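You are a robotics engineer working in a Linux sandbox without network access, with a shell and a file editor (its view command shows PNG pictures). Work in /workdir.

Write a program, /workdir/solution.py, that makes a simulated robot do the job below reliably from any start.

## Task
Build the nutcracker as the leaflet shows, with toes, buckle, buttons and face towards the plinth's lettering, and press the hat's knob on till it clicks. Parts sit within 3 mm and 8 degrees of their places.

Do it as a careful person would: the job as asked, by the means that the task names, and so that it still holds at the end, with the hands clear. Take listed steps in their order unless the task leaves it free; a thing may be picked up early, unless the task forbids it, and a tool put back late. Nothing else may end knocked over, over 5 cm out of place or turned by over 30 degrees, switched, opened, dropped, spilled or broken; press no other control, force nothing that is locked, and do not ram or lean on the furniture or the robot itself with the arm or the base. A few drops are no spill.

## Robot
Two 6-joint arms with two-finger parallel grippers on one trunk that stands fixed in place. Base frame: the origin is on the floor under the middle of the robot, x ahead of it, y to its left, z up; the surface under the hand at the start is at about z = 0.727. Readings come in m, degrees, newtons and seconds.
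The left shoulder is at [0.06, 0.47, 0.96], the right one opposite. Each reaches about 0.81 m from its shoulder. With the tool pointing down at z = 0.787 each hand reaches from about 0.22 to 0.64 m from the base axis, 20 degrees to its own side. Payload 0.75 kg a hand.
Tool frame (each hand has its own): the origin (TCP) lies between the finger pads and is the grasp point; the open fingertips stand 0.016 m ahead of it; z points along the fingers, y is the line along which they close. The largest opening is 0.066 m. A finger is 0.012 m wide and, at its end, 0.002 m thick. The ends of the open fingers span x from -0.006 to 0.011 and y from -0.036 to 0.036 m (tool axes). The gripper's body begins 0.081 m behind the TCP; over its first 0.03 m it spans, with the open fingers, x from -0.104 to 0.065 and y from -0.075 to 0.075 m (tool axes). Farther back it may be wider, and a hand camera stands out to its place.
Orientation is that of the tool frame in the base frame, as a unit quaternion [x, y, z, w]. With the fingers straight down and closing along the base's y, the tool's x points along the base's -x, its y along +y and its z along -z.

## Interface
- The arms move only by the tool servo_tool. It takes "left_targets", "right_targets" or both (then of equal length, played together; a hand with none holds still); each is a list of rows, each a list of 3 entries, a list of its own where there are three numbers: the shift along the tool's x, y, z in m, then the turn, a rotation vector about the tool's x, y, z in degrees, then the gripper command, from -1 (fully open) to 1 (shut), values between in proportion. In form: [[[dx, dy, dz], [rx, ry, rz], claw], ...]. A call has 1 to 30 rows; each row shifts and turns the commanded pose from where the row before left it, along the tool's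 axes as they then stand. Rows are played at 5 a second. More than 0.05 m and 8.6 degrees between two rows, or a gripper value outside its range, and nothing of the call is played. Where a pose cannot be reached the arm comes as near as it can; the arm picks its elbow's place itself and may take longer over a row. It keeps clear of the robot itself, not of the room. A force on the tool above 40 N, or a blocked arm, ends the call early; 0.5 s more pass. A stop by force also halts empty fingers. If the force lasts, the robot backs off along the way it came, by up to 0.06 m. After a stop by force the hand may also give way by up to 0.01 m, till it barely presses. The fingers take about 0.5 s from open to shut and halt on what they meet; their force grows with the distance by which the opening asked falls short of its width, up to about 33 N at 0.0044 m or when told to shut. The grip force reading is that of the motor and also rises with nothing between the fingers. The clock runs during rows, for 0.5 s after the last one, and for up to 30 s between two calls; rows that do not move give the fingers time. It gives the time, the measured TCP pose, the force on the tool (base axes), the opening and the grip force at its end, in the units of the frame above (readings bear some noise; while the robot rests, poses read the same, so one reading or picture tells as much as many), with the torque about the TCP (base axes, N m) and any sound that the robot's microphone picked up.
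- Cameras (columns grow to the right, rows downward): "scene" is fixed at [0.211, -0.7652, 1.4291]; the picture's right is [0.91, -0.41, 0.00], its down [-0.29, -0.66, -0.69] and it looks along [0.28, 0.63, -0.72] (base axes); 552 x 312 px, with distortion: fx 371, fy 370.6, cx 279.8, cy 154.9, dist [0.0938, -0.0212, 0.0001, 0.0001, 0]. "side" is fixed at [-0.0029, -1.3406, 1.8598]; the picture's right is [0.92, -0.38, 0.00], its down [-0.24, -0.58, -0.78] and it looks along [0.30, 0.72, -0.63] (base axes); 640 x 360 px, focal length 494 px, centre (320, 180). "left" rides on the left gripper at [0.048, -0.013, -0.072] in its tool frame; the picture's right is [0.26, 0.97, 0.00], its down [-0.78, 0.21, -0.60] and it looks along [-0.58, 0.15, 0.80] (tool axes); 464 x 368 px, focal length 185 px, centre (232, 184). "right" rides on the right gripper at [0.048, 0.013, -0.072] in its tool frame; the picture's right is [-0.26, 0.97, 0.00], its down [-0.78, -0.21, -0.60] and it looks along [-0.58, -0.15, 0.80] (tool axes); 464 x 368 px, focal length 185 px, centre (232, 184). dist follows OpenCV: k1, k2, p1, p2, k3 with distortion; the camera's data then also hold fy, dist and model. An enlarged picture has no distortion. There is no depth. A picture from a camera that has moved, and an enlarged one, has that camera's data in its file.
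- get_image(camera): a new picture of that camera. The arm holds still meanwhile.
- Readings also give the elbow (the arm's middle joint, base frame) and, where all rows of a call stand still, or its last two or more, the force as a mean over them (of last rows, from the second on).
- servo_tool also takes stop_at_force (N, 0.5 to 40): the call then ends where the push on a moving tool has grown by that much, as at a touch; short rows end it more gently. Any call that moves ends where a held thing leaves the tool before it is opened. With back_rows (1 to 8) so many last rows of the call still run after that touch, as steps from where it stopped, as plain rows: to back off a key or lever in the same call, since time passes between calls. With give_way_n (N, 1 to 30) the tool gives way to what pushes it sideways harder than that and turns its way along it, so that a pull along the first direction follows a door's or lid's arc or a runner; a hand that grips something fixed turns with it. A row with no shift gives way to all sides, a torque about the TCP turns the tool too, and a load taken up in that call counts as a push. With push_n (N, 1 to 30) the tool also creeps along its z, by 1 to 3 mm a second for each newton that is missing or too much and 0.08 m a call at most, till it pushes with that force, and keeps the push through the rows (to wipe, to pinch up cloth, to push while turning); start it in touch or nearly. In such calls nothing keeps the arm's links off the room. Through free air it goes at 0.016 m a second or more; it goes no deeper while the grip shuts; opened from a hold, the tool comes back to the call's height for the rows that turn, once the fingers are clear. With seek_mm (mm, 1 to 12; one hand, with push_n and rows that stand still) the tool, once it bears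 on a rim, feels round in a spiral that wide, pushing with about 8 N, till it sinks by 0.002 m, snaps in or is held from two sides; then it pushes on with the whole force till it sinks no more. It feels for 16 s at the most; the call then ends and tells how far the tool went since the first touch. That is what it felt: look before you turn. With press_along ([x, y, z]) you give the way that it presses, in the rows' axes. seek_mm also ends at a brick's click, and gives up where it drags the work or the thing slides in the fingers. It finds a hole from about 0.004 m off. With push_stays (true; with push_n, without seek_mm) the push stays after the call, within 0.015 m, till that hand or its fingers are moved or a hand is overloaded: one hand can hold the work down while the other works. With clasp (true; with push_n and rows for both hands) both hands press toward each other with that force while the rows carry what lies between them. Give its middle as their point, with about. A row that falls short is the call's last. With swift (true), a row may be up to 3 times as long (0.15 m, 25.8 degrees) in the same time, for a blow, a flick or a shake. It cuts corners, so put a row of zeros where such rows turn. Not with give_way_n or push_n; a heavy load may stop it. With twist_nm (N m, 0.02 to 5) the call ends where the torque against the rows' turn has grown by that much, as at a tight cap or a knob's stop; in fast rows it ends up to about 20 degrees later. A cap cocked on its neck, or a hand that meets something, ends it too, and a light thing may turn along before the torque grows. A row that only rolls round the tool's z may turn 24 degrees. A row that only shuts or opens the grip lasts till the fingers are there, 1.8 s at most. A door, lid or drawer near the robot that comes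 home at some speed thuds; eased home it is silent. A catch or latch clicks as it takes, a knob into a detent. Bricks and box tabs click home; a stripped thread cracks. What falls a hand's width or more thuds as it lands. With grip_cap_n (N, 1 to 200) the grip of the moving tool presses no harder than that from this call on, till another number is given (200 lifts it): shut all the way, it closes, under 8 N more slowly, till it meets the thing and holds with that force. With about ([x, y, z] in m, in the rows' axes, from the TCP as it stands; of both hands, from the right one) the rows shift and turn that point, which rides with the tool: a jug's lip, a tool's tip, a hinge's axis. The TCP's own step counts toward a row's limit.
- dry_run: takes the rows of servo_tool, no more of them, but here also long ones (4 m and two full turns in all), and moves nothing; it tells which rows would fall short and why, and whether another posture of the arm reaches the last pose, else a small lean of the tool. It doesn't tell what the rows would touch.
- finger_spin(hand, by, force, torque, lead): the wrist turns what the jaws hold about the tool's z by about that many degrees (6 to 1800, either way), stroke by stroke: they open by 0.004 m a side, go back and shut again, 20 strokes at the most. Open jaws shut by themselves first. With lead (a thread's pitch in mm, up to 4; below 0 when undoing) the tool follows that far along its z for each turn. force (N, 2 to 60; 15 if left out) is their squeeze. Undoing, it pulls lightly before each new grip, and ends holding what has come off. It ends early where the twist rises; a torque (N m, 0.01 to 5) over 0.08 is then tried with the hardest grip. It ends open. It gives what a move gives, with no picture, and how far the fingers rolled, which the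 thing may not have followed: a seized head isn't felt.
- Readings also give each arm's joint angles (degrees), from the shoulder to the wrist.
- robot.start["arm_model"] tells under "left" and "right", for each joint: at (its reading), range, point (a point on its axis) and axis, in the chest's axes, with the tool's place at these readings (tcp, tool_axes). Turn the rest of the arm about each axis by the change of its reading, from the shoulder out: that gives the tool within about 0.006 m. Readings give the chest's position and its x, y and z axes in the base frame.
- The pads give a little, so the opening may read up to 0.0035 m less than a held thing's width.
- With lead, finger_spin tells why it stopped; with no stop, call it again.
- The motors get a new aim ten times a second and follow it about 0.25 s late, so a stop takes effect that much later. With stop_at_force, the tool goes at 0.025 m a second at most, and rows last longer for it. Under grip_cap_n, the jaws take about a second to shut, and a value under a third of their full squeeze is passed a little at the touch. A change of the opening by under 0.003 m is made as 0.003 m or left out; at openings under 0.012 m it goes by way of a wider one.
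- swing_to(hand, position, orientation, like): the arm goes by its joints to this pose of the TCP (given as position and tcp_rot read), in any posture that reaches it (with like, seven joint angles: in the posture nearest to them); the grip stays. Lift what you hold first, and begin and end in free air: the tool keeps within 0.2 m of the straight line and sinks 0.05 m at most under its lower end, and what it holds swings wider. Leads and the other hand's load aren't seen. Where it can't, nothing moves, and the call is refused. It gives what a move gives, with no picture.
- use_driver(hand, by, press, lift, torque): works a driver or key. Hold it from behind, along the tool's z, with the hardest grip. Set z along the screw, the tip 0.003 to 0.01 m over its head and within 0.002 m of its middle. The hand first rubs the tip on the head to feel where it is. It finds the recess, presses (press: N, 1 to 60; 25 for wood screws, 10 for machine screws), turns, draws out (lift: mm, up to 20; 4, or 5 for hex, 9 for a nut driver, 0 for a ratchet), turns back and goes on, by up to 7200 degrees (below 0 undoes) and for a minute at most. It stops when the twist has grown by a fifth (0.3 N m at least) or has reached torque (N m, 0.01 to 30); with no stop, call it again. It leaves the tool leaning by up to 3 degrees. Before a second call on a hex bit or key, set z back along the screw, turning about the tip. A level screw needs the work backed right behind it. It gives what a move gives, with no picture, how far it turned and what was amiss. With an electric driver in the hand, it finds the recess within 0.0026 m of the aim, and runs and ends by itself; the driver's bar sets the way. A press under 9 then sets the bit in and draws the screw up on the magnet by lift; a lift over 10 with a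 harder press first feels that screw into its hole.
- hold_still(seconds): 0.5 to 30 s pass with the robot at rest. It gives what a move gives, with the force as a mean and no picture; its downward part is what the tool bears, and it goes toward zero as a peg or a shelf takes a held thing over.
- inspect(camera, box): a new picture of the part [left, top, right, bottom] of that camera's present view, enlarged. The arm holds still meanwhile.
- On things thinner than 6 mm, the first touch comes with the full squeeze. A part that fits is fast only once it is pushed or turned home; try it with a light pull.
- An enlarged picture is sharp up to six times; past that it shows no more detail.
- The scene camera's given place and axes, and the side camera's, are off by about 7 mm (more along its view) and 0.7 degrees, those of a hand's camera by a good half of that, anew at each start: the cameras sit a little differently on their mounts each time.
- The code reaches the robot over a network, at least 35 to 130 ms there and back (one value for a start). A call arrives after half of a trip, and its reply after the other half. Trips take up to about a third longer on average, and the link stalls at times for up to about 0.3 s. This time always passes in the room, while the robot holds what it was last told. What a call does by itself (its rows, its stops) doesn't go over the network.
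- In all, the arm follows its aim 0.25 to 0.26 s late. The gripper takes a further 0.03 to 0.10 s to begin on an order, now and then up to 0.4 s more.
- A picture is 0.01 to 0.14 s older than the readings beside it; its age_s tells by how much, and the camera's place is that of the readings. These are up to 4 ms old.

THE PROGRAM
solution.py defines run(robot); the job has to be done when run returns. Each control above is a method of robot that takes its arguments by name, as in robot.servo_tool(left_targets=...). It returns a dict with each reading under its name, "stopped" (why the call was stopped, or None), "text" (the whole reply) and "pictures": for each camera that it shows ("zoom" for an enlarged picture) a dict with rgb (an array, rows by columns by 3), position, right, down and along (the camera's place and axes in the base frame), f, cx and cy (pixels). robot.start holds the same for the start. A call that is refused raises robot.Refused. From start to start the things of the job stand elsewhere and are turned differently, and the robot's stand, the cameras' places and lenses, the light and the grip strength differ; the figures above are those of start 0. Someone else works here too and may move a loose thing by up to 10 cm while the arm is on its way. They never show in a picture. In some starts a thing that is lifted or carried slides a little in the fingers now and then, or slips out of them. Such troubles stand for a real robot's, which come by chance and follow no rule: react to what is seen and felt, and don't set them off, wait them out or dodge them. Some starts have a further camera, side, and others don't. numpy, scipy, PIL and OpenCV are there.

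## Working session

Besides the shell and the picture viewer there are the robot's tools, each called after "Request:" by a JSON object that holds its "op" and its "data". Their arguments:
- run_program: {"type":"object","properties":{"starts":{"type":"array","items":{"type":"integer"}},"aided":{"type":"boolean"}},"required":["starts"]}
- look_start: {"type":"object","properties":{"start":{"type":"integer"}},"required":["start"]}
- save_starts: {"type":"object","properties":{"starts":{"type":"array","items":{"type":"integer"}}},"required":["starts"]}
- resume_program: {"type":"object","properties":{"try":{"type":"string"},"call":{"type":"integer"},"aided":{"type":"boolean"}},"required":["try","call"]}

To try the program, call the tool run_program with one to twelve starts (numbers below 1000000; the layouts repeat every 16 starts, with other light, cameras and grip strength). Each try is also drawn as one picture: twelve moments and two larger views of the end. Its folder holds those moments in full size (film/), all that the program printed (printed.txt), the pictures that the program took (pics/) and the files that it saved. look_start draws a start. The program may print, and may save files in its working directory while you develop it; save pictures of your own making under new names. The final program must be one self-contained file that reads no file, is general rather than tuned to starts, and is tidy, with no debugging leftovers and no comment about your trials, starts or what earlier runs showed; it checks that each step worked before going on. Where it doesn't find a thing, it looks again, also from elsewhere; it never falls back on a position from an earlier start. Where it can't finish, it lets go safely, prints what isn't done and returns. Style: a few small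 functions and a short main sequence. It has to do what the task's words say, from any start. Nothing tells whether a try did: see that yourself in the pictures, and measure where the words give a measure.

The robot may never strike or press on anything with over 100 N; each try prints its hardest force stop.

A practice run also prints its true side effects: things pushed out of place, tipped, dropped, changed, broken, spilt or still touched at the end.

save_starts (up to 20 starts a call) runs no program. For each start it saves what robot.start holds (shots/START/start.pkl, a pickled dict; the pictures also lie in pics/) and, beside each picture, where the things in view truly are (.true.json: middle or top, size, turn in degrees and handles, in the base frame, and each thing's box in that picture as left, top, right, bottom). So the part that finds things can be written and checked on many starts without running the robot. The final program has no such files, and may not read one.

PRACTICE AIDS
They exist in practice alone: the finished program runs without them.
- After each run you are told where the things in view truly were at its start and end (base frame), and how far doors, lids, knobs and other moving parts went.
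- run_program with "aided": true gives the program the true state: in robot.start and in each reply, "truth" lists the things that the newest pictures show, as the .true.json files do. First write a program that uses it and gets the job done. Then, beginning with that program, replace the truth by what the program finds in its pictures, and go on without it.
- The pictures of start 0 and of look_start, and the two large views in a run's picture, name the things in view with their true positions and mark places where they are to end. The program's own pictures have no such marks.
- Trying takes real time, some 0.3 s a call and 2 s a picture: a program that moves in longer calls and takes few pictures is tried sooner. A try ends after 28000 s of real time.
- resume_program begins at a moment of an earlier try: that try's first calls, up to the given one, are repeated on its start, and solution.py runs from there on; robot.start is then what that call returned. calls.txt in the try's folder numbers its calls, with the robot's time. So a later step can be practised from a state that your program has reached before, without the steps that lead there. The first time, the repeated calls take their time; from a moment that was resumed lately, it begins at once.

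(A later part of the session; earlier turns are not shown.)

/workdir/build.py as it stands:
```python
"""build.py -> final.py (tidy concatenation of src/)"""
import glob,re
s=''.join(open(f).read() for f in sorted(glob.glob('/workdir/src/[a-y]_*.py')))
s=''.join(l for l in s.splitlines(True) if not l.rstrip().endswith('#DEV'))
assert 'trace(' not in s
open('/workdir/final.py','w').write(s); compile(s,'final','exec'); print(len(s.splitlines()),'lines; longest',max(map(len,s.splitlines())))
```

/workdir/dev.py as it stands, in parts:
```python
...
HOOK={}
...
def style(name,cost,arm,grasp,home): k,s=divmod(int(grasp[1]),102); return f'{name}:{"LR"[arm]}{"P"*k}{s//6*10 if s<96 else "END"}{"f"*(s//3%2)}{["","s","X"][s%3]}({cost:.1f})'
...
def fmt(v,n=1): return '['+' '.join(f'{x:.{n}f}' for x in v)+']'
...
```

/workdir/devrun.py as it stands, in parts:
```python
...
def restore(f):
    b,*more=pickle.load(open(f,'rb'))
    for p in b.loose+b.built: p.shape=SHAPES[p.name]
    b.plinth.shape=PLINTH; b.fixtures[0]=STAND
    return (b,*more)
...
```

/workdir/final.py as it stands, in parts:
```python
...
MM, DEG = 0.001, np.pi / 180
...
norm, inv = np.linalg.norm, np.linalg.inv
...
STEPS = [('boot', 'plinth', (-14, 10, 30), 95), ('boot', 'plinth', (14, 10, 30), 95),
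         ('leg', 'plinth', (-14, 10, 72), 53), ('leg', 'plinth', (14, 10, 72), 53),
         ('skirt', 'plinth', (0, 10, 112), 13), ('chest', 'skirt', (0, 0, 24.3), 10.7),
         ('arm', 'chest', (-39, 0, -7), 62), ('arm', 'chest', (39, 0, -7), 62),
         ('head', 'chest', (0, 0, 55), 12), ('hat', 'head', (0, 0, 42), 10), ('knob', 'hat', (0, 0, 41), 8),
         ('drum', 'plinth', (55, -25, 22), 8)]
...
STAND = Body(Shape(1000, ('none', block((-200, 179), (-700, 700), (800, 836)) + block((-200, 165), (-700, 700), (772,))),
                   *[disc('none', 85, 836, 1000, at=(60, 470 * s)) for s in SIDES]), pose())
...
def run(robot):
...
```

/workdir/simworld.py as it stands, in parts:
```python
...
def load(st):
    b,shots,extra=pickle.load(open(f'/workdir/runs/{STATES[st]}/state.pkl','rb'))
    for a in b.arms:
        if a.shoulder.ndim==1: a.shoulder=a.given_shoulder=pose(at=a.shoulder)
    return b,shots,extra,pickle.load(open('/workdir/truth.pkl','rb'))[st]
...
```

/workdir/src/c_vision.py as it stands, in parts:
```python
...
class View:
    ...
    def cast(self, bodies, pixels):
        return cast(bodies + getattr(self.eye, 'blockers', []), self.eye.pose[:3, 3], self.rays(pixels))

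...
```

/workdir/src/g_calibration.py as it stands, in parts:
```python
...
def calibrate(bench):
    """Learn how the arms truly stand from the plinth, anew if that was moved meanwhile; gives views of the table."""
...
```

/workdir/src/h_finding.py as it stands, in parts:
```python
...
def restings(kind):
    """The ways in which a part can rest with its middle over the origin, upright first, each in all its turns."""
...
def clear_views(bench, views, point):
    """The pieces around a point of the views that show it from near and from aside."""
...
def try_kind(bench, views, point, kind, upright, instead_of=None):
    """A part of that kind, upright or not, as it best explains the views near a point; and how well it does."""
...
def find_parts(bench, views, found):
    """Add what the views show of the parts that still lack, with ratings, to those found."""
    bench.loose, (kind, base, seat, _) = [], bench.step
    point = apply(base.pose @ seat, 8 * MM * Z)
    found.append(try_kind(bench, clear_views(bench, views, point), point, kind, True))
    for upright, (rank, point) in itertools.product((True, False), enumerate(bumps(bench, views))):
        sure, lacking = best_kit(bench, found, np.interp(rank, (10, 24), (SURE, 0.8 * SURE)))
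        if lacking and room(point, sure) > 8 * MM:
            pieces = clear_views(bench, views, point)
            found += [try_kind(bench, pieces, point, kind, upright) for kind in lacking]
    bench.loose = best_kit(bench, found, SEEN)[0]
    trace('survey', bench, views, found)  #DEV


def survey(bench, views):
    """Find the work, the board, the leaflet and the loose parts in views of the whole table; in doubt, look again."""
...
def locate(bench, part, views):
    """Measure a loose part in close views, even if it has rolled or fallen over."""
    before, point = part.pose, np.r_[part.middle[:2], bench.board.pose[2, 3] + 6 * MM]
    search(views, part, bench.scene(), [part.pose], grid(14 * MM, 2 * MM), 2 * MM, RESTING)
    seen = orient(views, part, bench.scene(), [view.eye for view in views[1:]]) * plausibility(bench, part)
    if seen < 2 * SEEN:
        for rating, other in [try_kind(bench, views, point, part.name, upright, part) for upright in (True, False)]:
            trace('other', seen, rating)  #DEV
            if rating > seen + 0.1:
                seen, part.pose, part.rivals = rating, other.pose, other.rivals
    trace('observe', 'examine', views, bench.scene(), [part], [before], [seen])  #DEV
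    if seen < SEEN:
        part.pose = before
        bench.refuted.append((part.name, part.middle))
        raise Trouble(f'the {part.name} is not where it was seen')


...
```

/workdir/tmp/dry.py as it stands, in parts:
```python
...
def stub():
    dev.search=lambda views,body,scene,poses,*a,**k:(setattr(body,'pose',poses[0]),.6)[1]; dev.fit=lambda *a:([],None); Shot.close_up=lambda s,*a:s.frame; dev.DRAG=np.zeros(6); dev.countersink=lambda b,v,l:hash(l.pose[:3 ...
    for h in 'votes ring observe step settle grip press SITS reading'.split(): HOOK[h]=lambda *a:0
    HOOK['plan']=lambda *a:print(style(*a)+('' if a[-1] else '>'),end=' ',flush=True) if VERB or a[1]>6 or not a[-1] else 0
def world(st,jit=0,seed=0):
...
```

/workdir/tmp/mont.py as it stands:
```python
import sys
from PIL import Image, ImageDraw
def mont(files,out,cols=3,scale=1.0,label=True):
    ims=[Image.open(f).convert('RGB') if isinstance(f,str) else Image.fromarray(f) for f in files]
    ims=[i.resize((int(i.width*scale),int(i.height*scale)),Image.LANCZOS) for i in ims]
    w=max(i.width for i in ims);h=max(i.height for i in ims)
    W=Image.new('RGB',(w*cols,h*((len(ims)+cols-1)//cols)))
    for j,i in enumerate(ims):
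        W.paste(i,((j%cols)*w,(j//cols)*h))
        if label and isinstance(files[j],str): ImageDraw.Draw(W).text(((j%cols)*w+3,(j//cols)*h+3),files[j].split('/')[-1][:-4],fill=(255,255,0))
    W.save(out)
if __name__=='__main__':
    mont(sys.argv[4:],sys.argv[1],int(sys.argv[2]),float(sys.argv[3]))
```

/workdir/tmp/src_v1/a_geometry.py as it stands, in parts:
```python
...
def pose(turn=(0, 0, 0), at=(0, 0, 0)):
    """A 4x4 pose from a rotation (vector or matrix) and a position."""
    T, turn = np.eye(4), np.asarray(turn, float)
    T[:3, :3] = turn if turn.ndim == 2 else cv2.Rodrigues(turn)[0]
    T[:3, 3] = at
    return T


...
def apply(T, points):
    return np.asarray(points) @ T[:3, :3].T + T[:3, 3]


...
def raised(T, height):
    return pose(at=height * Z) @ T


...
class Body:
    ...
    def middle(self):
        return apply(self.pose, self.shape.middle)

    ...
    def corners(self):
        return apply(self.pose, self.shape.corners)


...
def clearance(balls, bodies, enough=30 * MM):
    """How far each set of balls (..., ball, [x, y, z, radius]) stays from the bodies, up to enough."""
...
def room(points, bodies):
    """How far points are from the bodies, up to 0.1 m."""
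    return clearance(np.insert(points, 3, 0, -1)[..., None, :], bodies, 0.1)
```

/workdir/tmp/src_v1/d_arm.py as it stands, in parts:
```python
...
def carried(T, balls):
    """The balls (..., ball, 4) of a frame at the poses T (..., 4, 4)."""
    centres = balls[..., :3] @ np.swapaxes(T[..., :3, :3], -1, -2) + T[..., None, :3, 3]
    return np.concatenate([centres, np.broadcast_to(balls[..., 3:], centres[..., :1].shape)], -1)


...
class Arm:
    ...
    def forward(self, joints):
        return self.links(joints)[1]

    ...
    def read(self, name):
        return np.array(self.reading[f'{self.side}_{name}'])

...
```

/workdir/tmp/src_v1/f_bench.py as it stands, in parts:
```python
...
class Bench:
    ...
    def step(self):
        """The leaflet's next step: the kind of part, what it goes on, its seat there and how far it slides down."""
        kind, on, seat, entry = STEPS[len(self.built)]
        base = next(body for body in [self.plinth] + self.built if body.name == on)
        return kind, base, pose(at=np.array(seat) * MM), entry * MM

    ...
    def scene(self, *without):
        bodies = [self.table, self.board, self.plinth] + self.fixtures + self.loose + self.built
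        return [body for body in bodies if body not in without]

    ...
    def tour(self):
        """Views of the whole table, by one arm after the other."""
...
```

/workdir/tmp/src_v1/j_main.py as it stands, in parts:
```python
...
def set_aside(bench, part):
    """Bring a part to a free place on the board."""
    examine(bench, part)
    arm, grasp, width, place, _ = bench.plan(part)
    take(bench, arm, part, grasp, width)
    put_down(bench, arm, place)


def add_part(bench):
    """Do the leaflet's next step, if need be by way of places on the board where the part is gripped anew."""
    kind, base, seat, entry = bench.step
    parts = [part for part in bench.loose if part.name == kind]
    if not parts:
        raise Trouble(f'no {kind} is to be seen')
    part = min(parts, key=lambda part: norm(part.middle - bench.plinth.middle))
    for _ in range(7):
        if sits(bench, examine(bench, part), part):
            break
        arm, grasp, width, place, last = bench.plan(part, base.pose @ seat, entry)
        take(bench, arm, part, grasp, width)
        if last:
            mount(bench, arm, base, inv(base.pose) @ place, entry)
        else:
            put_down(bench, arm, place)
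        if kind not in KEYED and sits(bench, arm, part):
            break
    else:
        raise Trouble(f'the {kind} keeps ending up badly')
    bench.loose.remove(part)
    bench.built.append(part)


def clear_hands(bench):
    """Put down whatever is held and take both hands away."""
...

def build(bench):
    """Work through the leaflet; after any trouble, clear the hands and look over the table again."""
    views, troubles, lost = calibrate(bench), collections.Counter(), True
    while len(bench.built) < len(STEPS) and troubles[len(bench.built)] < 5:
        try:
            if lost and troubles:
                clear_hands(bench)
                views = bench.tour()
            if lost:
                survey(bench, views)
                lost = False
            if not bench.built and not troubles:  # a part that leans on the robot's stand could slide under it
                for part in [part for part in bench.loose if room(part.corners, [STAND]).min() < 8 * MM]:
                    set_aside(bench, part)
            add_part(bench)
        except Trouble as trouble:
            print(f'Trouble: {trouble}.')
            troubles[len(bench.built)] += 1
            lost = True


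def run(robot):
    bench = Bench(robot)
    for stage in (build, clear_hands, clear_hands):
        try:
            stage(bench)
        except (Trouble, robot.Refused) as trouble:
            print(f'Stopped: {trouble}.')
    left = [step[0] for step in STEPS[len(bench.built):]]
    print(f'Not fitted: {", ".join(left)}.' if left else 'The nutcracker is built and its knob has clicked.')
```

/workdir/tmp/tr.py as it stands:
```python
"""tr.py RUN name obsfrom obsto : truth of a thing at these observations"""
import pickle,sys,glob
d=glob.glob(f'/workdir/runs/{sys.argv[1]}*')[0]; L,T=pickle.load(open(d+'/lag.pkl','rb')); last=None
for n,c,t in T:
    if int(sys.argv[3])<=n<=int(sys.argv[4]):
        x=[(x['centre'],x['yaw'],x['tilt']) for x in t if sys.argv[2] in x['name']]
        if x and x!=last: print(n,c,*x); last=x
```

```bash
cd /workdir && grep -h "Trouble\|Stopped" runs/02[5-9]*/log.txt runs/03*/log.txt | cut -c1-110 | sed 's/the \(boot\|leg\|skirt\|chest\|arm\|head\|hat\|knob\|drum\)/X/g' | sort | uniq -c | sort -rn; grep "SOUND" runs/03*/log.txt | grep -v snap | cut -c1-140; grep -l "fingers" runs/0[23]*/log.txt; sed -n 80,120p dev.py | cut -c1-220
```

```text
      8 Trouble: no grasp takes X to its place.
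      8 Trouble: X is not where it was seen.
      8 Trouble: X is not in the fingers.
      6 Trouble: X is no longer in its place.
      2 Trouble: X has shifted too far in the fingers.
      1 Trouble: the right arm was stopped: stopped in row 2 (right hand): the force on the tool passed its limit at 4
      1 Trouble: no arm is to be seen.
      1 Trouble: X or the plinth is not where it should be.
      1 Trouble: X or X is not where it should be.
runs/030_start37/log.txt:SOUND 'thud'
runs/031_start141/log.txt:SOUND 'thud'
runs/030_start34/log.txt
runs/030_start37/log.txt
runs/030_start42/log.txt
runs/030_start45/log.txt
runs/030_start47/log.txt
runs/031_start141/log.txt
runs/033_start165/log.txt
runs/033_start166/log.txt
runs/033_start168/log.txt
        t=cv2.warpAffine(np.uint8(v.rgb),np.array([[k,0,70-k*q[0]],[0,k,70-k*q[1]]]),(140,140),flags=cv2.INTER_CUBIC)[...,::-1].copy(); cv2.putText(t,f'{f:.1f} {s.sum()} {np.minimum(np.abs(d[s]),.06).mean():.3f}',(2,12),
HOOK['ring']=_ring
HOOK['furnishings']=HOOK['bump']=lambda *a:0
def _survey(b,views,found):
    R={p:r for r,p in found}; print('survey',*[f'{p.name}{R[p]*100:.0f}'+('' if p.pose[2,2]>.98 else f'(t{np.degrees(np.arccos(p.pose[2,2])):.0f})') for p in b.loose],f'cpu {time.process_time():.0f}',flush=True)
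HOOK['survey']=_survey
HOOK['observe']=_observe
LAG=[]
def _reading(a):
    LAG.append((a.side,a.aim.copy(),a.joints-a.offsets,a.reading['time'],a.read('wrist_force'),a.held is not None))
    t=a.reading.get('heard')
    if t: print('SOUND',repr(t),flush=True)
HOOK['reading']=_reading
def _step(what,a,place): print(' ',what,fmt(kin.diff(place,a.held.pose)),'F',fmt(a.read('wrist_force'),0),flush=True)
HOOK['step']=_step
FIXS=[]
HOOK['fix']=lambda a,c:FIXS.append(c)
def _cal(b,w,fixes): print('calibrated',f'{w:.1f}',len(fixes),'of',len(FIXS),'sup',fmt(np.percentile(FIXS,[0,50]),2),*[fmt(np.degrees(a.offsets))+fmt(kin.diff(a.given_shoulder,a.shoulder)) for a in b.arms],'t',b.arms[1].
HOOK['calibrated']=_cal
import copyreg
NAMED={**SHAPES,'PLINTH':PLINTH,'BOARD':BOARD,'LEAFLET':LEAFLET,'PALM':PALM,'SLEEVE':SLEEVE,'STAND':STAND.shape,'UNSEEN':UNSEEN.shape,**{f'J{i}':s for i,(_,s) in enumerate(JAWS)}}
def named(n): return NAMED[n]
copyreg.pickle(Shape,lambda s:(named,(next(k for k,v in NAMED.items() if v is s),)))
def mkview(png,f,c,eye): return View(dict(rgb=cv2.imdecode(png,1),f=f,cx=c[0]+.5,cy=c[1]+.5),eye)
copyreg.pickle(View,lambda v:(mkview,(cv2.imencode('.png',np.uint8(v.rgb))[1],v.f,v.centre,None),{'eye':v.eye}))
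HOOK['settle']=lambda a,g:print('  settle',fmt(kin.diff(g,a.pose)[:3]),flush=True)
WORST=[]
HOOK['adjust']=lambda w:WORST.append(w.max())

def _vcopy(s): v=object.__new__(View); v.__dict__.update(s.__dict__); return v
View.__copy__=_vcopy; Body.rivals=[]; Bench.refuted=[]
Arm.limits=np.array([[-175,-104,2,-175,-105,-175],[175,70,178,175,126,175]])*DEG
HOOK['face']=lambda m:0grep: runs/02[5-9]*/log.txt: No such file or directory
```

```bash
cd /workdir && cat > tmp/drop.py <<'E'
"""drop.py seed0 seed1: picture-free test of taking up a part that lies anyhow"""
import sys; A=list(map(int,sys.argv[1:3])); sys.argv=sys.argv[:1]+['-v']
import dry,dev
from dry import *
stub(); P=[]; HOOK['plan']=lambda *a:P.append(style(*a).split(':')[1])
def case(seed):
    rng=np.random.default_rng(seed); st=rng.choice([0,1,18,19,4,5,*range(22,32)]); b,R=world(int(st),1,seed); k=seed%12
    for _ in range(k):
        kind,base,seat,e=b.step; p=min([p for p in b.loose if p.name==kind],key=lambda p:norm(p.middle-b.plinth.middle)); p.pose=base.pose@seat; b.loose.remove(p); b.built.append(p)
    kind=b.step[0]; ps=sorted([p for p in b.loose if p.name==kind],key=lambda p:norm(p.middle-b.plinth.middle)); p=ps[0]; m=p.middle
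    for q in ps[1:]: q.name='x'
    W=restings(kind); w=rng.integers(len(W))
    while True:
        x=m+(b.plinth.middle-m)*rng.random()+rng.normal(0,.05,3); x[2]=1.2
        p.pose=pose(at=x)@W[w][rng.integers(len(W[w]))]
        near=cast([b.table,b.board,b.plinth],x,np.array([[1e-6,1e-6,-1.]]))[0][0]; p.pose=raised(p.pose,-1/near)
        l=apply(inv(b.board.pose),p.middle)
        if clearance(carried(raised(p.pose,.0025),p.shape.balls),b.scene(p))>0 and l[1]>-.175 and l[2]<.08 and room(b.plinth.middle*[1,1,0]+p.middle[2]*Z,[p])>0: break
    return b,R,p,f'{seed} L{st%16} {kind} t{np.degrees(np.arccos(np.clip(p.pose[2,2],-1,1))):.0f} {fmt(p.middle[:2],2)} pl{fmt(apply(inv(b.plinth.pose),p.middle)*1000,0)}'
if __name__=='__main__':
  for seed in range(*A):
    b,R,p,txt=case(seed); P.clear()
    try: add_part(b); print('ok',txt,*P,flush=True)
    except Trouble as e: print('BAD',txt,*P,e,flush=True)
E
(timeout 570 ./py tmp/drop.py 0 120 > tmp/a.txt 2>&1 & timeout 570 ./py tmp/drop.py 120 240 > tmp/b.txt 2>&1; wait; cat tmp/a.txt tmp/b.txt | grep -c ^ok;  cat tmp/a.txt tmp/b.txt | grep -v ^ok)
```

```text
147
other 0.48 0.6
other 0.6 0.6
other 0.48 0.6
other 0.6 0.6
other 0.48 0.6
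other 0.6 0.6
other 0.48 0.6
other 0.6 0.6
BAD 23 L0 drum t180 [0.51 0.01] pl[-84 50 47] no grasp takes the drum to its place
other 0.48 0.6
other 0.6 0.6
other 0.48 0.6
other 0.6 0.6
other 0.48 0.6
other 0.6 0.6
other 0.48 0.6
other 0.6 0.5
BAD 47 L1 drum t180 [0.29 0.16] pl[78 9 47] no grasp takes the drum to its place
other 0.48 0.6
other 0.6 0.6
other 0.48 0.28
other 0.48 0.174
other 0.48 0.6
other 0.6 0.6
other 0.48 0.6
other 0.6 0.6
other 0.48 0.215
other 0.48 0.0
other 0.48 0.6
other 0.6 0.6
other 0.48 0.6
other 0.6 0.6
other 0.48 0.395
other 0.48 0.276
other 0.48 0.363
other 0.48 0.17
other 0.48 0.6
other 0.6 0.6
other 0.48 0.6
other 0.6 0.6
other 0.48 0.6
other 0.6 0.6
other 0.48 0.6
other 0.6 0.6
other 0.48 0.6
other 0.6 0.6
other 0.48 0.6
other 0.6 0.6
other 0.48 0.6
other 0.6 0.6
other 0.48 0.6
other 0.6 0.514
BAD 191 L1 drum t180 [0.44 0.21] pl[-73 -33 47] no grasp takes the drum to its place
```

```bash
cd /workdir && cat > tmp/e.py <<'E'
import sys; sys.path.insert(0,'tmp'); from ed import ed
ed('h',"    before, point = part.pose, np.r_[part.middle[:2], bench.board.pose[2, 3] + 6 * MM]\n","    before, point = part.pose, np.r_[part.middle[:2], max(bench.board.pose[2, 3], part.corners[:, 2].min()) + 6 * MM]\n")
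ed('tmp/drop.py',"stub(); ","stub(); dev.plausibility=lambda *a:1; ","    try: add_part(b)","    if p.pose[2,2]>float(os.environ.get('UP',2)): continue\n    try: add_part(b)")
E
./py tmp/e.py; (UP=-.3 timeout 570 ./py tmp/drop.py 0 300 > tmp/a.txt 2>&1 & UP=-.3 timeout 570 ./py tmp/drop.py 300 600 > tmp/b.txt 2>&1; wait; cat tmp/a.txt tmp/b.txt | grep  ^ok | awk '{print $4,$5}' | sort | uniq -c;  cat tmp/a.txt tmp/b.txt | grep -v ^ok;  grep drum tmp/a.txt | head -4)
```

```text
     13 arm t180
      7 boot t114
     12 boot t180
      4 drum t180
     10 hat t180
      2 head t110
      1 head t180
      7 knob t180
      1 skirt t180
BAD 106 L8 knob t180 [0.57 0.10] pl[163 -187 -0] no grasp takes the knob to its place
ok 23 L0 drum t180 [0.51 0.01] pl[-84 50 47] L110fs(8.3) R50fs(1.6)
ok 47 L1 drum t180 [0.29 0.16] pl[78 9 47] R110fs(8.3) L40f(1.5)
ok 119 L6 drum t180 [0.43 0.05] pl[-71 -9 47] L110fs(8.0) R40f(1.5)
```

```bash
cd /workdir && for f in runs/03[0-35]*/log.txt; do a=$(grep "^press" $f | tail -1 | cut -c7-); g=$(awk '/^== /{s=$3} s=="knob" && /^grip/{x=$4} s=="knob" && /^plan/{p=$2} END{print x,p}' $f); [ -n "$a" ] && echo "$a $g ${f:14:3}"; done | sort -n | awk 'NR%3==0 || NR>24'
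```

```text
4 [-0.7 -0.8 -1.1] [-1.3 -2.4 7.8] 33.4 knob:R30s(2.7) 196
4 [0.2 -0.1 -1.4] [-0.7 -4.1 6.3] 33.1 knob:R70s(4.0) 198
4 [0.3 -0.2 -1.5] [0.1 0.6 5.5] 32.8 knob:R70s(4.8) 146
4 [0.6 -0.3 -1.3] [-0.1 0.0 6.9] 33.0 knob:R70s(3.7) 141
4 [1.5 0.3 -1.1] [0.4 0.3 6.6] 33.2 knob:L70s(5.6) 168
6 [-0.1 0.7 -1.4] [-0.6 0.8 8.7] 25.8 knob:R70fs(5.6) 203
6 [-0.2 0.4 -1.3] [-0.6 0.0 7.2] 33.2 knob:R70s(4.2) 156
6 [-0.4 0.6 -1.7] [-2.5 -0.4 7.2] 24.3 knob:R70s(3.8) 202
6 [-0.5 0.3 -1.5] [-3.7 -3.8 8.8] 32.9 knob:R70s(4.5) 46/
6 [-0.5 0.4 -1.4] [-1.3 -1.6 8.5] 32.9 knob:R70s(4.9) 174
6 [0.0 0.1 -1.5] [0.9 0.3 7.6] 25.9 knob:R70s(4.1) 42/
6 [0.2 -0.0 -1.2] [-0.6 1.0 8.6] 21.7 knob:R80s(4.8) 201
6 [0.2 0.3 -1.1] [0.3 0.3 6.6] 28.3 knob:R80s(6.4) 144
6 [0.3 0.5 -0.8] [-0.6 -1.9 8.5] 27.0 knob:R70s(4.2) 134
6 [0.4 0.4 -1.5] [-1.7 -1.2 9.0] 32.4 knob:R70s(4.5) 151
6 [1.0 -0.0 -1.4] [-1.3 -0.4 7.3] 24.8 knob:L70s(4.6) 136
6 [1.3 -0.5 -1.6] [-0.6 -1.4 10.3] 30.2 knob:R70s(3.7) 169
8 [-0.9 -1.1 -1.1] [-0.2 0.0 5.8] 33.2 knob:R20s(2.9) 148
10 [0.5 -0.1 -1.7] [2.6 -0.4 13.7] 27.9 knob:L80s(5.3) 145
```

```bash
cd /workdir && cat > tmp/e.py <<'E'
import sys; sys.path.insert(0,'tmp'); from ed import ed
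ed('h',"    found.append(try_kind(bench, clear_views(bench, views, point), point, kind, True))\n","    found += [try_kind(bench, clear_views(bench, views, point), point, kind, upright) for upright in (True, False)]\n")
ed('j',"norm(part.middle - bench.plinth.middle))","norm(part.middle - apply(base.pose @ seat, part.shape.middle)))",
("def build(","def run("),'''def recover(bench, repeated):
    """Clear the hands and look over the table again; after repeated trouble, have the last step checked anew."""
    clear_hands(bench)
    survey(bench, bench.tour())
    if repeated and bench.built:
        bench.loose.append(bench.built.pop())


def prepare(bench, views):
    """Find everything, and fetch the parts that lean on the robot's stand before they slide under it."""
    survey(bench, views)
    for part in [part for part in bench.loose if room(part.corners, [STAND]).min() < 8 * MM]:
        set_aside(bench, part)


def build(bench):
    """Work through the leaflet, giving each step up to six tries."""
    troubles, get_ready = collections.Counter(), functools.partial(prepare, bench, calibrate(bench))
    while troubles[len(bench.built)] < 6:
        try:
            get_ready()
            while len(bench.built) < len(STEPS):
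                add_part(bench)
            return
        except Trouble as trouble:
            print(f'Trouble: {trouble}.')
            troubles[len(bench.built)] += 1
            get_ready = functools.partial(recover, bench, troubles[len(bench.built)] > 2)


''')
E
./py tmp/e.py; ./py build.py; timeout 500 ./py tmp/dry.py 24; cat solution.py
```

```text
1667 lines; longest 134
24 L8: arm:R30(4.5)> knob:L100fs(15.4)> | t1344 n707 low-3 cpu59
import sys; sys.path.insert(0,'/workdir')
from devrun import run
```

Request:
{"op": "run_program", "data": {"starts": [204,205,206,207,210,211,213,216], "aided": true}}

```text
start 204: the program ran to its end; ended at 1953 s after 1166 calls; force stops 0; side effects: none; picture: runs/036_start204/film.png
truly, at the start (base frame, m): green plinth middle [0.476, 0.001, 0.795], turned -100.0 degrees; black boot middle [0.393, 0.318, 0.754], turned 60.0 degrees; white leg middle [0.501, 0.149, 0.753], turned -100.0 degrees; black boot middle [0.599, 0.166, 0.754], turned -5.0 degrees; white leg middle [0.406, 0.241, 0.753], turned 158.0 degrees; belted coat skirt middle [0.358, 0.137, 0.75], turned 65.0 degrees; red chest middle [0.549, -0.211, 0.766], turned 174.0 degrees; red arm middle [0.547, -0.38, 0.76], turned 140.0 degrees; red arm middle [0.349, -0.344, 0.76], turned -86.0 degrees; painted head middle [0.595, -0.113, 0.759], turned 81.0 degrees; tall black hat middle [0.307, -0.099, 0.757], turned -91.0 degrees; blue drum middle [0.521, 0.324, 0.751], turned 156.0 degrees; gold hat knob middle [0.445, -0.193, 0.741], turned 151.0 degrees; grey project board middle [0.476, 0.001, 0.727], turned -100.0 degrees
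truly, at the end (base frame, m): green plinth middle [0.48, -0.001, 0.795], turned -100.0 degrees; black boot middle [0.48, -0.015, 0.784], turned -100.0 degrees; white leg middle [0.492, 0.011, 0.825], turned -80.0 degrees; black boot middle [0.485, 0.013, 0.784], turned -99.0 degrees; white leg middle [0.487, -0.016, 0.825], turned 28.0 degrees; belted coat skirt middle [0.49, -0.002, 0.862], turned -100.0 degrees; red chest middle [0.49, -0.002, 0.902], turned -100.0 degrees; red arm middle [0.483, -0.04, 0.9], turned -129.0 degrees; red arm middle [0.497, 0.036, 0.9], turned 41.0 degrees; painted head middle [0.486, -0.001, 0.949], turned -100.0 degrees; tall black hat middle [0.49, -0.002, 0.99], turned -161.0 degrees; blue drum middle [0.446, -0.051, 0.773], turned -163.0 degrees; gold hat knob middle [0.49, -0.002, 1.018], turned 175.0 degrees

start 205: the program ran to its end; ended at 2324 s after 1350 calls; force stops 0; side effects: none; picture: runs/036_start205/film.png
truly, at the start (base frame, m): green plinth middle [0.446, 0.041, 0.804], turned -169.0 degrees; black boot middle [0.583, 0.083, 0.763], turned 136.0 degrees; white leg middle [0.483, 0.151, 0.762], turned -83.0 degrees; black boot middle [0.463, 0.232, 0.763], turned -63.0 degrees; white leg middle [0.299, 0.172, 0.741], turned -87.0 degrees; belted coat skirt middle [0.642, -0.005, 0.759], turned 5.0 degrees; red chest middle [0.625, -0.204, 0.775], turned -94.0 degrees; red arm middle [0.637, -0.371, 0.769], turned 139.0 degrees; red arm middle [0.485, -0.287, 0.773], turned -83.0 degrees; painted head middle [0.501, -0.095, 0.768], turned 92.0 degrees; tall black hat middle [0.414, -0.226, 0.766], turned -173.0 degrees; blue drum middle [0.569, 0.327, 0.76], turned -132.0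 degrees; gold hat knob middle [0.547, -0.193, 0.75], turned -148.0 degrees; grey project board middle [0.502, 0.003, 0.736], turned -83.0 degrees
truly, at the end (base frame, m): green plinth middle [0.445, 0.043, 0.804], turned -169.0 degrees; black boot middle [0.459, 0.043, 0.793], turned -169.0 degrees; white leg middle [0.461, 0.036, 0.834], turned 0.0 degrees; black boot middle [0.432, 0.037, 0.793], turned -171.0 degrees; white leg middle [0.433, 0.03, 0.834], turned 141.0 degrees; belted coat skirt middle [0.447, 0.033, 0.871], turned -170.0 degrees; red chest middle [0.447, 0.033, 0.911], turned -170.0 degrees; red arm middle [0.409, 0.027, 0.91], turned 159.0 degrees; red arm middle [0.485, 0.04, 0.91], turned 7.0 degrees; painted head middle [0.446, 0.036, 0.959], turned -170.0 degrees; tall black hat middle [0.447, 0.033, 0.999], turned -94.0 degrees; blue drum middle [0.386, 0.056, 0.782], turned -172.0 degrees; gold hat knob middle [0.447, 0.033, 1.027], turned -81.0 degrees

start 206: the program ran to its end; ended at 1932 s after 1132 calls; force stops 0; side effects: none; picture: runs/036_start206/film.png
truly, at the start (base frame, m): green plinth middle [0.444, 0.111, 0.801], turned 83.0 degrees; black boot middle [0.394, 0.321, 0.759], turned -150.0 degrees; white leg middle [0.391, 0.251, 0.758], turned 38.0 degrees; black boot middle [0.279, 0.094, 0.759], turned -60.0 degrees; white leg middle [0.21, 0.297, 0.737], turned -93.0 degrees; belted coat skirt middle [0.471, 0.314, 0.756], turned 17.0 degrees; red chest middle [0.491, -0.1, 0.772], turned -7.0 degrees; red arm middle [0.485, -0.279, 0.765], turned -35.0 degrees; red arm middle [0.584, -0.244, 0.765], turned -140.0 degrees; painted head middle [0.63, 0.069, 0.746], turned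 104.0 degrees; tall black hat middle [0.329, -0.051, 0.763], turned 84.0 degrees; blue drum middle [0.364, 0.449, 0.742], turned 7.0 degrees; gold hat knob middle [0.38, -0.045, 0.746], turned -27.0 degrees; grey project board middle [0.413, 0.089, 0.732], turned -83.0 degrees
truly, at the end (base frame, m): green plinth middle [0.445, 0.11, 0.801], turned 83.0 degrees; black boot middle [0.445, 0.124, 0.789], turned 83.0 degrees; white leg middle [0.433, 0.097, 0.83], turned 101.0 degrees; black boot middle [0.441, 0.097, 0.789], turned 83.0 degrees; white leg middle [0.437, 0.126, 0.83], turned 9.0 degrees; belted coat skirt middle [0.435, 0.111, 0.867], turned 82.0 degrees; red chest middle [0.436, 0.111, 0.907], turned 82.0 degrees; red arm middle [0.44, 0.15, 0.906], turned -13.0 degrees; red arm middle [0.431, 0.073, 0.906], turned -69.0 degrees; painted head middle [0.439, 0.111, 0.955], turned 82.0 degrees; tall black hat middle [0.436, 0.112, 0.996], turned 96.0 degrees; blue drum middle [0.477, 0.161, 0.778], turned -158.0 degrees; gold hat knob middle [0.436, 0.112, 1.024], turned -171.0 degrees

start 207: the program ran to its end; ended at 2063 s after 1211 calls; force stops 0; side effects: none; picture: runs/036_start207/film.png
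truly, at the start (base frame, m): green plinth middle [0.448, 0.098, 0.797], turned 113.0 degrees; black boot middle [0.294, 0.168, 0.733], turned -74.0 degrees; white leg middle [0.464, 0.247, 0.754], turned -33.0 degrees; black boot middle [0.36, 0.268, 0.755], turned -16.0 degrees; white leg middle [0.295, 0.078, 0.733], turned 91.0 degrees; belted coat skirt middle [0.631, 0.07, 0.748], turned -95.0 degrees; red chest middle [0.547, -0.104, 0.768], turned -94.0 degrees; red arm middle [0.528, -0.294, 0.761], turned -152.0 degrees; red arm middle [0.401, -0.275, 0.761], turned 96.0 degrees; painted head middle [0.476, -0.117, 0.76], turned -148.0 degrees; tall black hat middle [0.338, -0.046, 0.759], turned -172.0 degrees; blue drum middle [0.592, 0.397, 0.752], turned 49.0 degrees; gold hat knob middle [0.494, -0.039, 0.742], turned -6.0 degrees; grey project board middle [0.472, 0.092, 0.728], turned -94.0 degrees
truly, at the end (base frame, m): green plinth middle [0.447, 0.098, 0.797], turned 113.0 degrees; black boot middle [0.45, 0.084, 0.785], turned 112.0 degrees; white leg middle [0.432, 0.107, 0.826], turned -133.0 degrees; black boot middle [0.439, 0.109, 0.785], turned 112.0 degrees; white leg middle [0.443, 0.081, 0.826], turned -129.0 degrees; belted coat skirt middle [0.438, 0.094, 0.864], turned 112.0 degrees; red chest middle [0.438, 0.094, 0.904], turned 111.0 degrees; red arm middle [0.424, 0.13, 0.902], turned -169.0 degrees; red arm middle [0.452, 0.058, 0.902], turned 55.0 degrees; painted head middle [0.441, 0.095, 0.951], turned 111.0 degrees; tall black hat middle [0.438, 0.094, 0.992], turned -151.0 degrees; blue drum middle [0.449, 0.158, 0.774], turned 12.0 degrees; gold hat knob middle [0.438, 0.094, 1.02], turned -98.0 degrees

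start 210: the program ran to its end; ended at 3174 s after 1774 calls; force stops 1, the hardest at 48 N; side effects: none; picture: runs/036_start210/film.png
truly, at the start (base frame, m): green plinth middle [0.492, 0.085, 0.798], turned -1.0 degrees; black boot middle [0.425, 0.37, 0.756], turned -121.0 degrees; white leg middle [0.485, 0.276, 0.755], turned -97.0 degrees; black boot middle [0.284, 0.11, 0.734], turned -100.0 degrees; white leg middle [0.358, 0.208, 0.755], turned -107.0 degrees; belted coat skirt middle [0.634, 0.454, 0.748], turned 21.0 degrees; red chest middle [0.572, -0.097, 0.769], turned 108.0 degrees; red arm middle [0.29, -0.224, 0.762], turned 25.0 degrees; red arm middle [0.522, -0.254, 0.762], turned 115.0 degrees; painted head middle [0.471, -0.084, 0.761], turned 15.0 degrees; tall black hat middle [0.302, -0.017, 0.76], turned 160.0 degrees; blue drum middle [0.563, 0.47, 0.741], turned 161.0 degrees; gold hat knob middle [0.359, -0.068, 0.743], turned 174.0 degrees; grey project board middle [0.467, 0.127, 0.729], turned -97.0 degrees
truly, at the end (base frame, m): green plinth middle [0.494, 0.085, 0.798], turned -1.0 degrees; black boot middle [0.508, 0.087, 0.786], turned -1.0 degrees; white leg middle [0.509, 0.095, 0.827], turned -142.0 degrees; black boot middle [0.48, 0.087, 0.786], turned 0.0 degrees; white leg middle [0.48, 0.095, 0.827], turned -131.0 degrees; belted coat skirt middle [0.494, 0.095, 0.864], turned -1.0 degrees; red chest middle [0.494, 0.094, 0.904], turned -1.0 degrees; red arm middle [0.533, 0.093, 0.903], turned -17.0 degrees; red arm middle [0.456, 0.095, 0.903], turned 171.0 degrees; painted head middle [0.494, 0.091, 0.952], turned -1.0 degrees; tall black hat middle [0.494, 0.094, 0.992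], turned -141.0 degrees; blue drum middle [0.548, 0.059, 0.775], turned 19.0 degrees; gold hat knob middle [0.494, 0.094, 1.021], turned -111.0 degrees

start 211: the program ran to its end; ended at 1911 s after 1163 calls; force stops 0; side effects: none; picture: runs/036_start211/film.png
truly, at the start (base frame, m): green plinth middle [0.429, -0.078, 0.813], turned -162.0 degrees; black boot middle [0.618, 0.156, 0.75], turned 126.0 degrees; white leg middle [0.394, 0.042, 0.771], turned -145.0 degrees; black boot middle [0.383, 0.103, 0.772], turned 15.0 degrees; white leg middle [0.558, 0.214, 0.771], turned 86.0 degrees; belted coat skirt middle [0.502, 0.107, 0.768], turned 163.0 degrees; red chest middle [0.585, -0.195, 0.784], turned 110.0 degrees; red arm middle [0.336, -0.443, 0.778], turned -7.0 degrees; red arm middle [0.459, -0.461, 0.778], turned -171.0 degrees; painted head middle [0.486, -0.294, 0.777], turned -143.0 degrees; tall black hat middle [0.419, -0.22, 0.775], turned 146.0 degrees; blue drum middle [0.325, 0.174, 0.769], turned -108.0 degrees; gold hat knob middle [0.312, -0.179, 0.759], turned 87.0 degrees; grey project board middle [0.442, -0.096, 0.745], turned -86.0 degrees; nutcracker leaflet middle [0.748, -0.191, 0.871], turned -84.0 degrees
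truly, at the end (base frame, m): green plinth middle [0.431, -0.078, 0.813], turned -162.0 degrees; black boot middle [0.418, -0.084, 0.802], turned -162.0 degrees; white leg middle [0.448, -0.082, 0.843], turned 155.0 degrees; black boot middle [0.445, -0.076, 0.802], turned -161.0 degrees; white leg middle [0.421, -0.091, 0.843], turned 64.0 degrees; belted coat skirt middle [0.435, -0.087, 0.88], turned -162.0 degrees; red chest middle [0.435, -0.087, 0.92], turned -162.0 degrees; red arm middle [0.398, -0.099, 0.918], turned -178.0 degrees; red arm middle [0.472, -0.075, 0.918], turned -72.0 degrees; painted head middle [0.434, -0.084, 0.967], turned -162.0 degrees; tall black hat middle [0.435, -0.087, 1.008], turned 95.0 degrees; blue drum middle [0.371, -0.071, 0.791], turned -17.0 degrees; gold hat knob middle [0.435, -0.087, 1.036], turned 179.0 degrees

start 213: the program ran to its end; ended at 3516 s after 1997 calls; force stops 0; side effects: nut drum on the floor; picture: runs/036_start213/film.png
truly, at the start (base frame, m): green plinth middle [0.471, -0.029, 0.797], turned -122.0 degrees; black boot middle [0.589, 0.09, 0.755], turned -115.0 degrees; white leg middle [0.513, 0.115, 0.754], turned -36.0 degrees; black boot middle [0.408, 0.124, 0.755], turned -178.0 degrees; white leg middle [0.481, 0.321, 0.733], turned -126.0 degrees; belted coat skirt middle [0.692, 0.092, 0.752], turned 11.0 degrees; red chest middle [0.437, -0.191, 0.768], turned -122.0 degrees; red arm middle [0.26, -0.345, 0.761], turned -152.0 degrees; red arm middle [0.391, -0.39, 0.761], turned 71.0 degrees; painted head middle [0.573, -0.252, 0.741], turned 62.0 degrees; tall black hat middle [0.284, -0.103, 0.759], turned -167.0 degrees; blue drum middle [0.662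, 0.28, 0.738], turned -36.0 degrees; gold hat knob middle [0.361, -0.025, 0.742], turned 43.0 degrees; grey project board middle [0.471, -0.029, 0.728], turned -122.0 degrees
truly, at the end (base frame, m): green plinth middle [0.554, -0.061, 0.797], turned -122.0 degrees; black boot middle [0.563, -0.051, 0.785], turned -122.0 degrees; white leg middle [0.57, -0.055, 0.826], turned -37.0 degrees; black boot middle [0.549, -0.074, 0.785], turned -123.0 degrees; white leg middle [0.555, -0.079, 0.826], turned -57.0 degrees; belted coat skirt middle [0.562, -0.067, 0.863], turned -121.0 degrees; red chest middle [0.562, -0.067, 0.903], turned -120.0 degrees; red arm middle [0.543, -0.1, 0.902], turned -12.0 degrees; red arm middle [0.582, -0.033, 0.902], turned -168.0 degrees; painted head middle [0.559, -0.065, 0.951], turned -120.0 degrees; tall black hat middle [0.562, -0.067, 0.991], turned 113.0 degrees; blue drum middle [0.527, 0.593, 0.008], turned -35.0 degrees; gold hat knob middle [0.562, -0.067, 1.02], turned -173.0 degrees; grey project board middle [0.471, -0.029, 0.728], turned -122.0 degrees; nutcracker leaflet middle [0.733, -0.276, 0.855], turned -109.0 degrees

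start 216: the program ran to its end; ended at 1823 s after 1100 calls; force stops 0; side effects: none; picture: runs/036_start216/film.png
truly, at the start (base frame, m): green plinth middle [0.335, 0.188, 0.809], turned 27.0 degrees; black boot middle [0.289, 0.383, 0.768], turned -115.0 degrees; white leg middle [0.319, 0.299, 0.767], turned -31.0 degrees; black boot middle [0.431, 0.356, 0.768], turned -142.0 degrees; white leg middle [0.208, 0.403, 0.758], turned 85.0 degrees; belted coat skirt middle [0.393, 0.419, 0.764], turned 21.0 degrees; red chest middle [0.532, 0.025, 0.78], turned 29.0 degrees; red arm middle [0.604, -0.128, 0.774], turned -21.0 degrees; red arm middle [0.524, -0.138, 0.774], turned -33.0 degrees; painted head middle [0.323, -0.036, 0.773], turned 139.0 degrees; tall black hat middle [0.517, 0.26, 0.771], turned -93.0 degrees; blue drum middle [0.324, 0.476, 0.765], turned 36.0 degrees; gold hat knob middle [0.552, 0.108, 0.755], turned 171.0 degrees; grey project board middle [0.379, 0.202, 0.741], turned -77.0 degrees; red napkin middle [0.589, 0.655, 0.749], its own corners [[0.612, 0.696, 0.735], [0.691, 0.642, 0.74], [0.606, 0.514, 0.736], [0.475, 0.749, 0.736]], 38% lying open
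truly, at the end (base frame, m): green plinth middle [0.336, 0.187, 0.809], turned 27.0 degrees; black boot middle [0.322, 0.183, 0.797], turned 27.0 degrees; white leg middle [0.319, 0.19, 0.838], turned 35.0 degrees; black boot middle [0.347, 0.196, 0.797], turned 27.0 degrees; white leg middle [0.343, 0.203, 0.838], turned -120.0 degrees; belted coat skirt middle [0.331, 0.197, 0.876], turned 27.0 degrees; red chest middle [0.331, 0.197, 0.916], turned 26.0 degrees; red arm middle [0.366, 0.214, 0.914], turned 26.0 degrees; red arm middle [0.296, 0.179, 0.914], turned -24.0 degrees; painted head middle [0.332, 0.194, 0.963], turned 27.0 degrees; tall black hat middle [0.331, 0.197, 1.004], turned -116.0 degrees; blue drum middle [0.396, 0.19, 0.787], turned 34.0 degrees; gold hat knob middle [0.331, 0.197, 1.032], turned 69.0 degrees
```

```bash
cd /workdir; ./py tmp/audit.py 036 | cut -c1-1100; awk '/^== 11/{s=1} s' runs/036_start213/log.txt | grep -v "^other" | cut -c1-150 | head -30; ./py tmp/tr.py 036_start213 drum 1 200 | tail -12
```

```text
204 | SITS boot [-0.2 -0.3 0.3 6.8] ; boot:stir2 ; boot:tries2 ; OK ; c1163
205 | 3r:boot1(11mm0d) ; Trouble: the boot is no longer in its place. ; SOUND 'thud' ; Trouble: the boot is not in the fingers. ; votes [0.00 0.70] ; skirt:grip0.023/0.0109 ; 45h:skirt38(7mm36d) ; 57r:chest30(0mm0d) ; OK ; c1347
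206 | votes [0.00 0.37] ; 27h:leg29(0mm0d) ; votes [-0.16 0.66] ; OK ; c1129
207 | votes [0.00 0.41] ; votes [-0.30 0.00] ; 51r:chest31(1mm0d) ; 52h:chest30(0mm0d) ; arm:stir2 ; OK ; drum:stir2 ; c1208
210 | 8e:leg10(26mm154d) ; 10r:boot32(2mm2d) ; Trouble: the left arm was stopped: stopped in row 1 (left hand): the force on the tool passed its limit at 48 N (the readings are from after the stop); the commanded pose is now the measured one. ; votes [0.00 0.79] ; boot:L100fs(8.8)>boot:L50fs(4.4)>boot:L20(0.7) ; votes [0.00 0.79] ; leg:stir2 ; arm:settle[-0.2  0.6 -0.1] ; head:stir2 ; 110r:drum32(0mm1d) ; 112s:drum30/57(1mm0d) ; OK ; c1771
211 | boot:L100fs(11.6)>boot:L50s(4.5)>boot:R20(0.7) ; chest:settle[0.4 0.4 1.5] ; OK ; c1160
213 | SITS boot [0.3 0.4 0.4 9.3] ; boot:stir2 ; boot:tries2 ; 19r:boot34(1mm8d) ; 20r:boot44(0mm7d) ; boot:settle[-0.1 -0.4 -0.5] ; SITS boot [-0.3 0.0 0.3 6.2] ; boot:tries2 ; votes [0.00 -0.30] ; 40h:leg43(2mm7d) ; 48r:skirt31(1mm1d) ; 49r:skirt25(1mm0d) ; skirt:grip0.023/0.0108 ; 50h:skirt34(1mm32d) ; 87r:head30(0mm0d) ; head:R90f(6.8)>head:R40f(3.4)>head:R40(0.7) ; 105s:knob43/51(4mm6d) ; Trouble: the drum is not in the fingers. ; SOUND 'thud, thud' ; Trouble: no drum is to be seen. ; Trouble: no drum is to be seen. ; VERDICT FAIL bo1/+0 bo1/-1 le1 le1 sk1/+1 ch2/+2 ar1 ar2 he1/+2 ha2 kn1 dr1029t90 ; c1994
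216 | votes [0.00 -0.37] ; OK ; c1097
== 11 drum call 1474 pics 356 t 2685 cpu 260 wall 2786
obs108 examine drum:0.48 [-0.0 1.9 -0.5 0.2 -0.2 0.9] alt [0.00]
plan drum:L70s(5.1) home
obs109 resting drum:0.46 [-0.3 -1.0 0.3 -0.5 0.3 -0.8] 
obs110 resting drum:0.43 [0.2 -0.2 0.3 -0.2 0.2 -0.2] 
grip 0.032 0.0307 24.6
Trouble: the drum is not in the fingers.
SOUND 'thud, thud'
work 0.543 [-0.0 0.2 0.2]
survey cpu 288
work 0.59 [-0.0 0.1 0.4]
survey cpu 309
work 0.577 [0.1 -0.1 -0.2]
survey cpu 329
== 11 drum call 1714 pics 480 t 3063 cpu 329 wall 3097
Trouble: no drum is to be seen.
work 0.584 [0.2 -0.0 0.0]
survey cpu 349
work 0.556 [-0.4 -0.0 0.1]
survey cpu 367
work 0.549 [0.3 0.0 0.2]
survey cpu 386
== 11 drum call 1924 pics 600 t 3402 cpu 386 wall 3383
Trouble: no drum is to be seen.
VERDICT FAIL bo1/+0 bo1/-1 le1 le1 sk1/+1 ch2/+2 ar1 ar2 he1/+2 ha2 kn1 dr1029t90
== end call 1994 pics 640 cpu 387 wall 3459 mem 444
1 6 ([0.662, 0.28, 0.738], -36.0, 90)
111 1511 ([0.527, 0.593, 0.008], -35.0, 90)
```

```bash
cd /workdir && cat > tmp/q.py <<'E'
from devrun import *
for d in sorted(glob.glob('runs/03[0-35-9]*')):
    txt=open(d+'/log.txt').read().splitlines(); idx=[i for i,l in enumerate(txt) if 'not in the fingers' in l]
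    if not idx: continue
    L,_=pickle.load(open(d+'/lag.pkl','rb')); b=restore(sorted(glob.glob(d+'/state*.pkl'))[0])[0]
    holds=[]; last={}
    for side,aim,q,t,F,held in L:
        if held:
            if not last.get(side): holds.append([])
            holds[-1].append((b.arms[side=='right'],q,t))
        last[side]=held
    for i in idx:
        k=sum(l.startswith('grip') for l in txt[:i]); plan=[l for l in txt[:i] if l.startswith('plan')][-1]; prev=[l for l in txt[:i] if l[:5]!='SOUND'][-1]
        gripped=not prev.startswith(('  settle','obs')) or 'resting' not in prev and 'settle' not in prev
        if not gripped: print(d[5:],plan,'missed'); txt[i-1]='grip'; continue
        H=holds[k-1]; P=np.array([a.forward(q+a.offsets)[:3,3] for a,q,t in H])
        print(d[5:],plan,'hold',k,'moves',len(H),'t',round(H[-1][2]-H[0][2],1),'dz',fmt((P[-2:,2]-P[0,2])*1000,0),'dist',round(norm(P[-1]-P[0])*1000),'|',prev[:30])
E
./py tmp/q.py; grep -n "plan boot\|stopped" -A4 runs/036_start210/log.txt | head -14 | cut -c1-150; ./py tmp/tr.py 036_start210 boot 9 12
```

```text
030_start34 plan chest:R80fX(25.2) rest hold 7 moves 2 t 1.9 dz [0 16] dist 16 | grip 0.051 0.0487 33.4
030_start37 plan hat:R30(0.5) home hold 16 moves 5 t 6.3 dz [31 178] dist 180 | grip 0.044 0.0422 33.2
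030_start42 plan head:R40(0.7) home hold 12 moves 5 t 6.0 dz [30 145] dist 146 | grip 0.042 0.0469 25.9
030_start45 plan skirt:R50X(23.8) rest missed
030_start47 plan boot:L40fs(2.5) home hold 2 moves 7 t 8.7 dz [49 113] dist 114 | grip 0.024 0.0236 28.8
030_start47 plan skirt:L60s(8.6) rest hold 7 moves 4 t 4.3 dz [12 31] dist 31 | grip 0.056 0.0552 28.3
031_start141 plan skirt:RP50s(10.2) rest hold 7 moves 7 t 11.3 dz [210 59] dist 274 | obs44 held skirt:0.35 [6.2 4.5
033_start166 plan skirt:L30(1.2) home hold 7 moves 5 t 6.2 dz [29 112] dist 165 | grip 0.043 0.041 32.6
036_start205 plan boot:L30s(12.4) rest hold 1 moves 9 t 12.8 dz [179 60] dist 305 | obs9 held boot:0.62 [0.3 0.1 -
036_start213 plan drum:L70s(5.1) home hold 18 moves 6 t 7.4 dz [39 78] dist 100 | grip 0.032 0.0307 24.6
28:plan boot:L90fs(5.9) rest
29-obs10 resting boot:0.32 [1.2 0.9 0.0 1.4 0.5 -0.2] 
30-obs11 resting boot:0.36 [-0.2 -0.2 0.7 0.9 -0.2 -0.0] 
31-  settle [0.2 -1.0 1.2]
32-  settle [-0.6 0.3 -0.5]
--
35:Trouble: the left arm was stopped: stopped in row 1 (left hand): the force on the tool passed its limit at 48 N (the readings are from after the st
36-work 0.554 [-0.0 0.0 -0.2]
37-survey arm60 arm59 boot54(t89) skirt53(t22) knob53(t89) chest52 hat52 boot48 head40 drum40 leg36 cpu 299
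38-work 0.555 [-0.1 -0.2 -0.1]
39-survey arm60 arm59 boot54(t89) skirt53(t22) knob53(t89) chest52 hat52 boot50 head40 drum40 leg36 cpu 357
--
59:plan boot:L100fs(8.8) rest
60-obs19 resting boot:0.40 [-0.1 0.4 0.3 -0.5 -0.1 0.1] 
9 208 ([0.425, 0.37, 0.756], -121.0, 0) ([0.284, 0.11, 0.734], -100.0, 89)
12 370 ([0.425, 0.37, 0.756], -121.0, 0) ([0.286, 0.109, 0.776], -98.0, 90)
```

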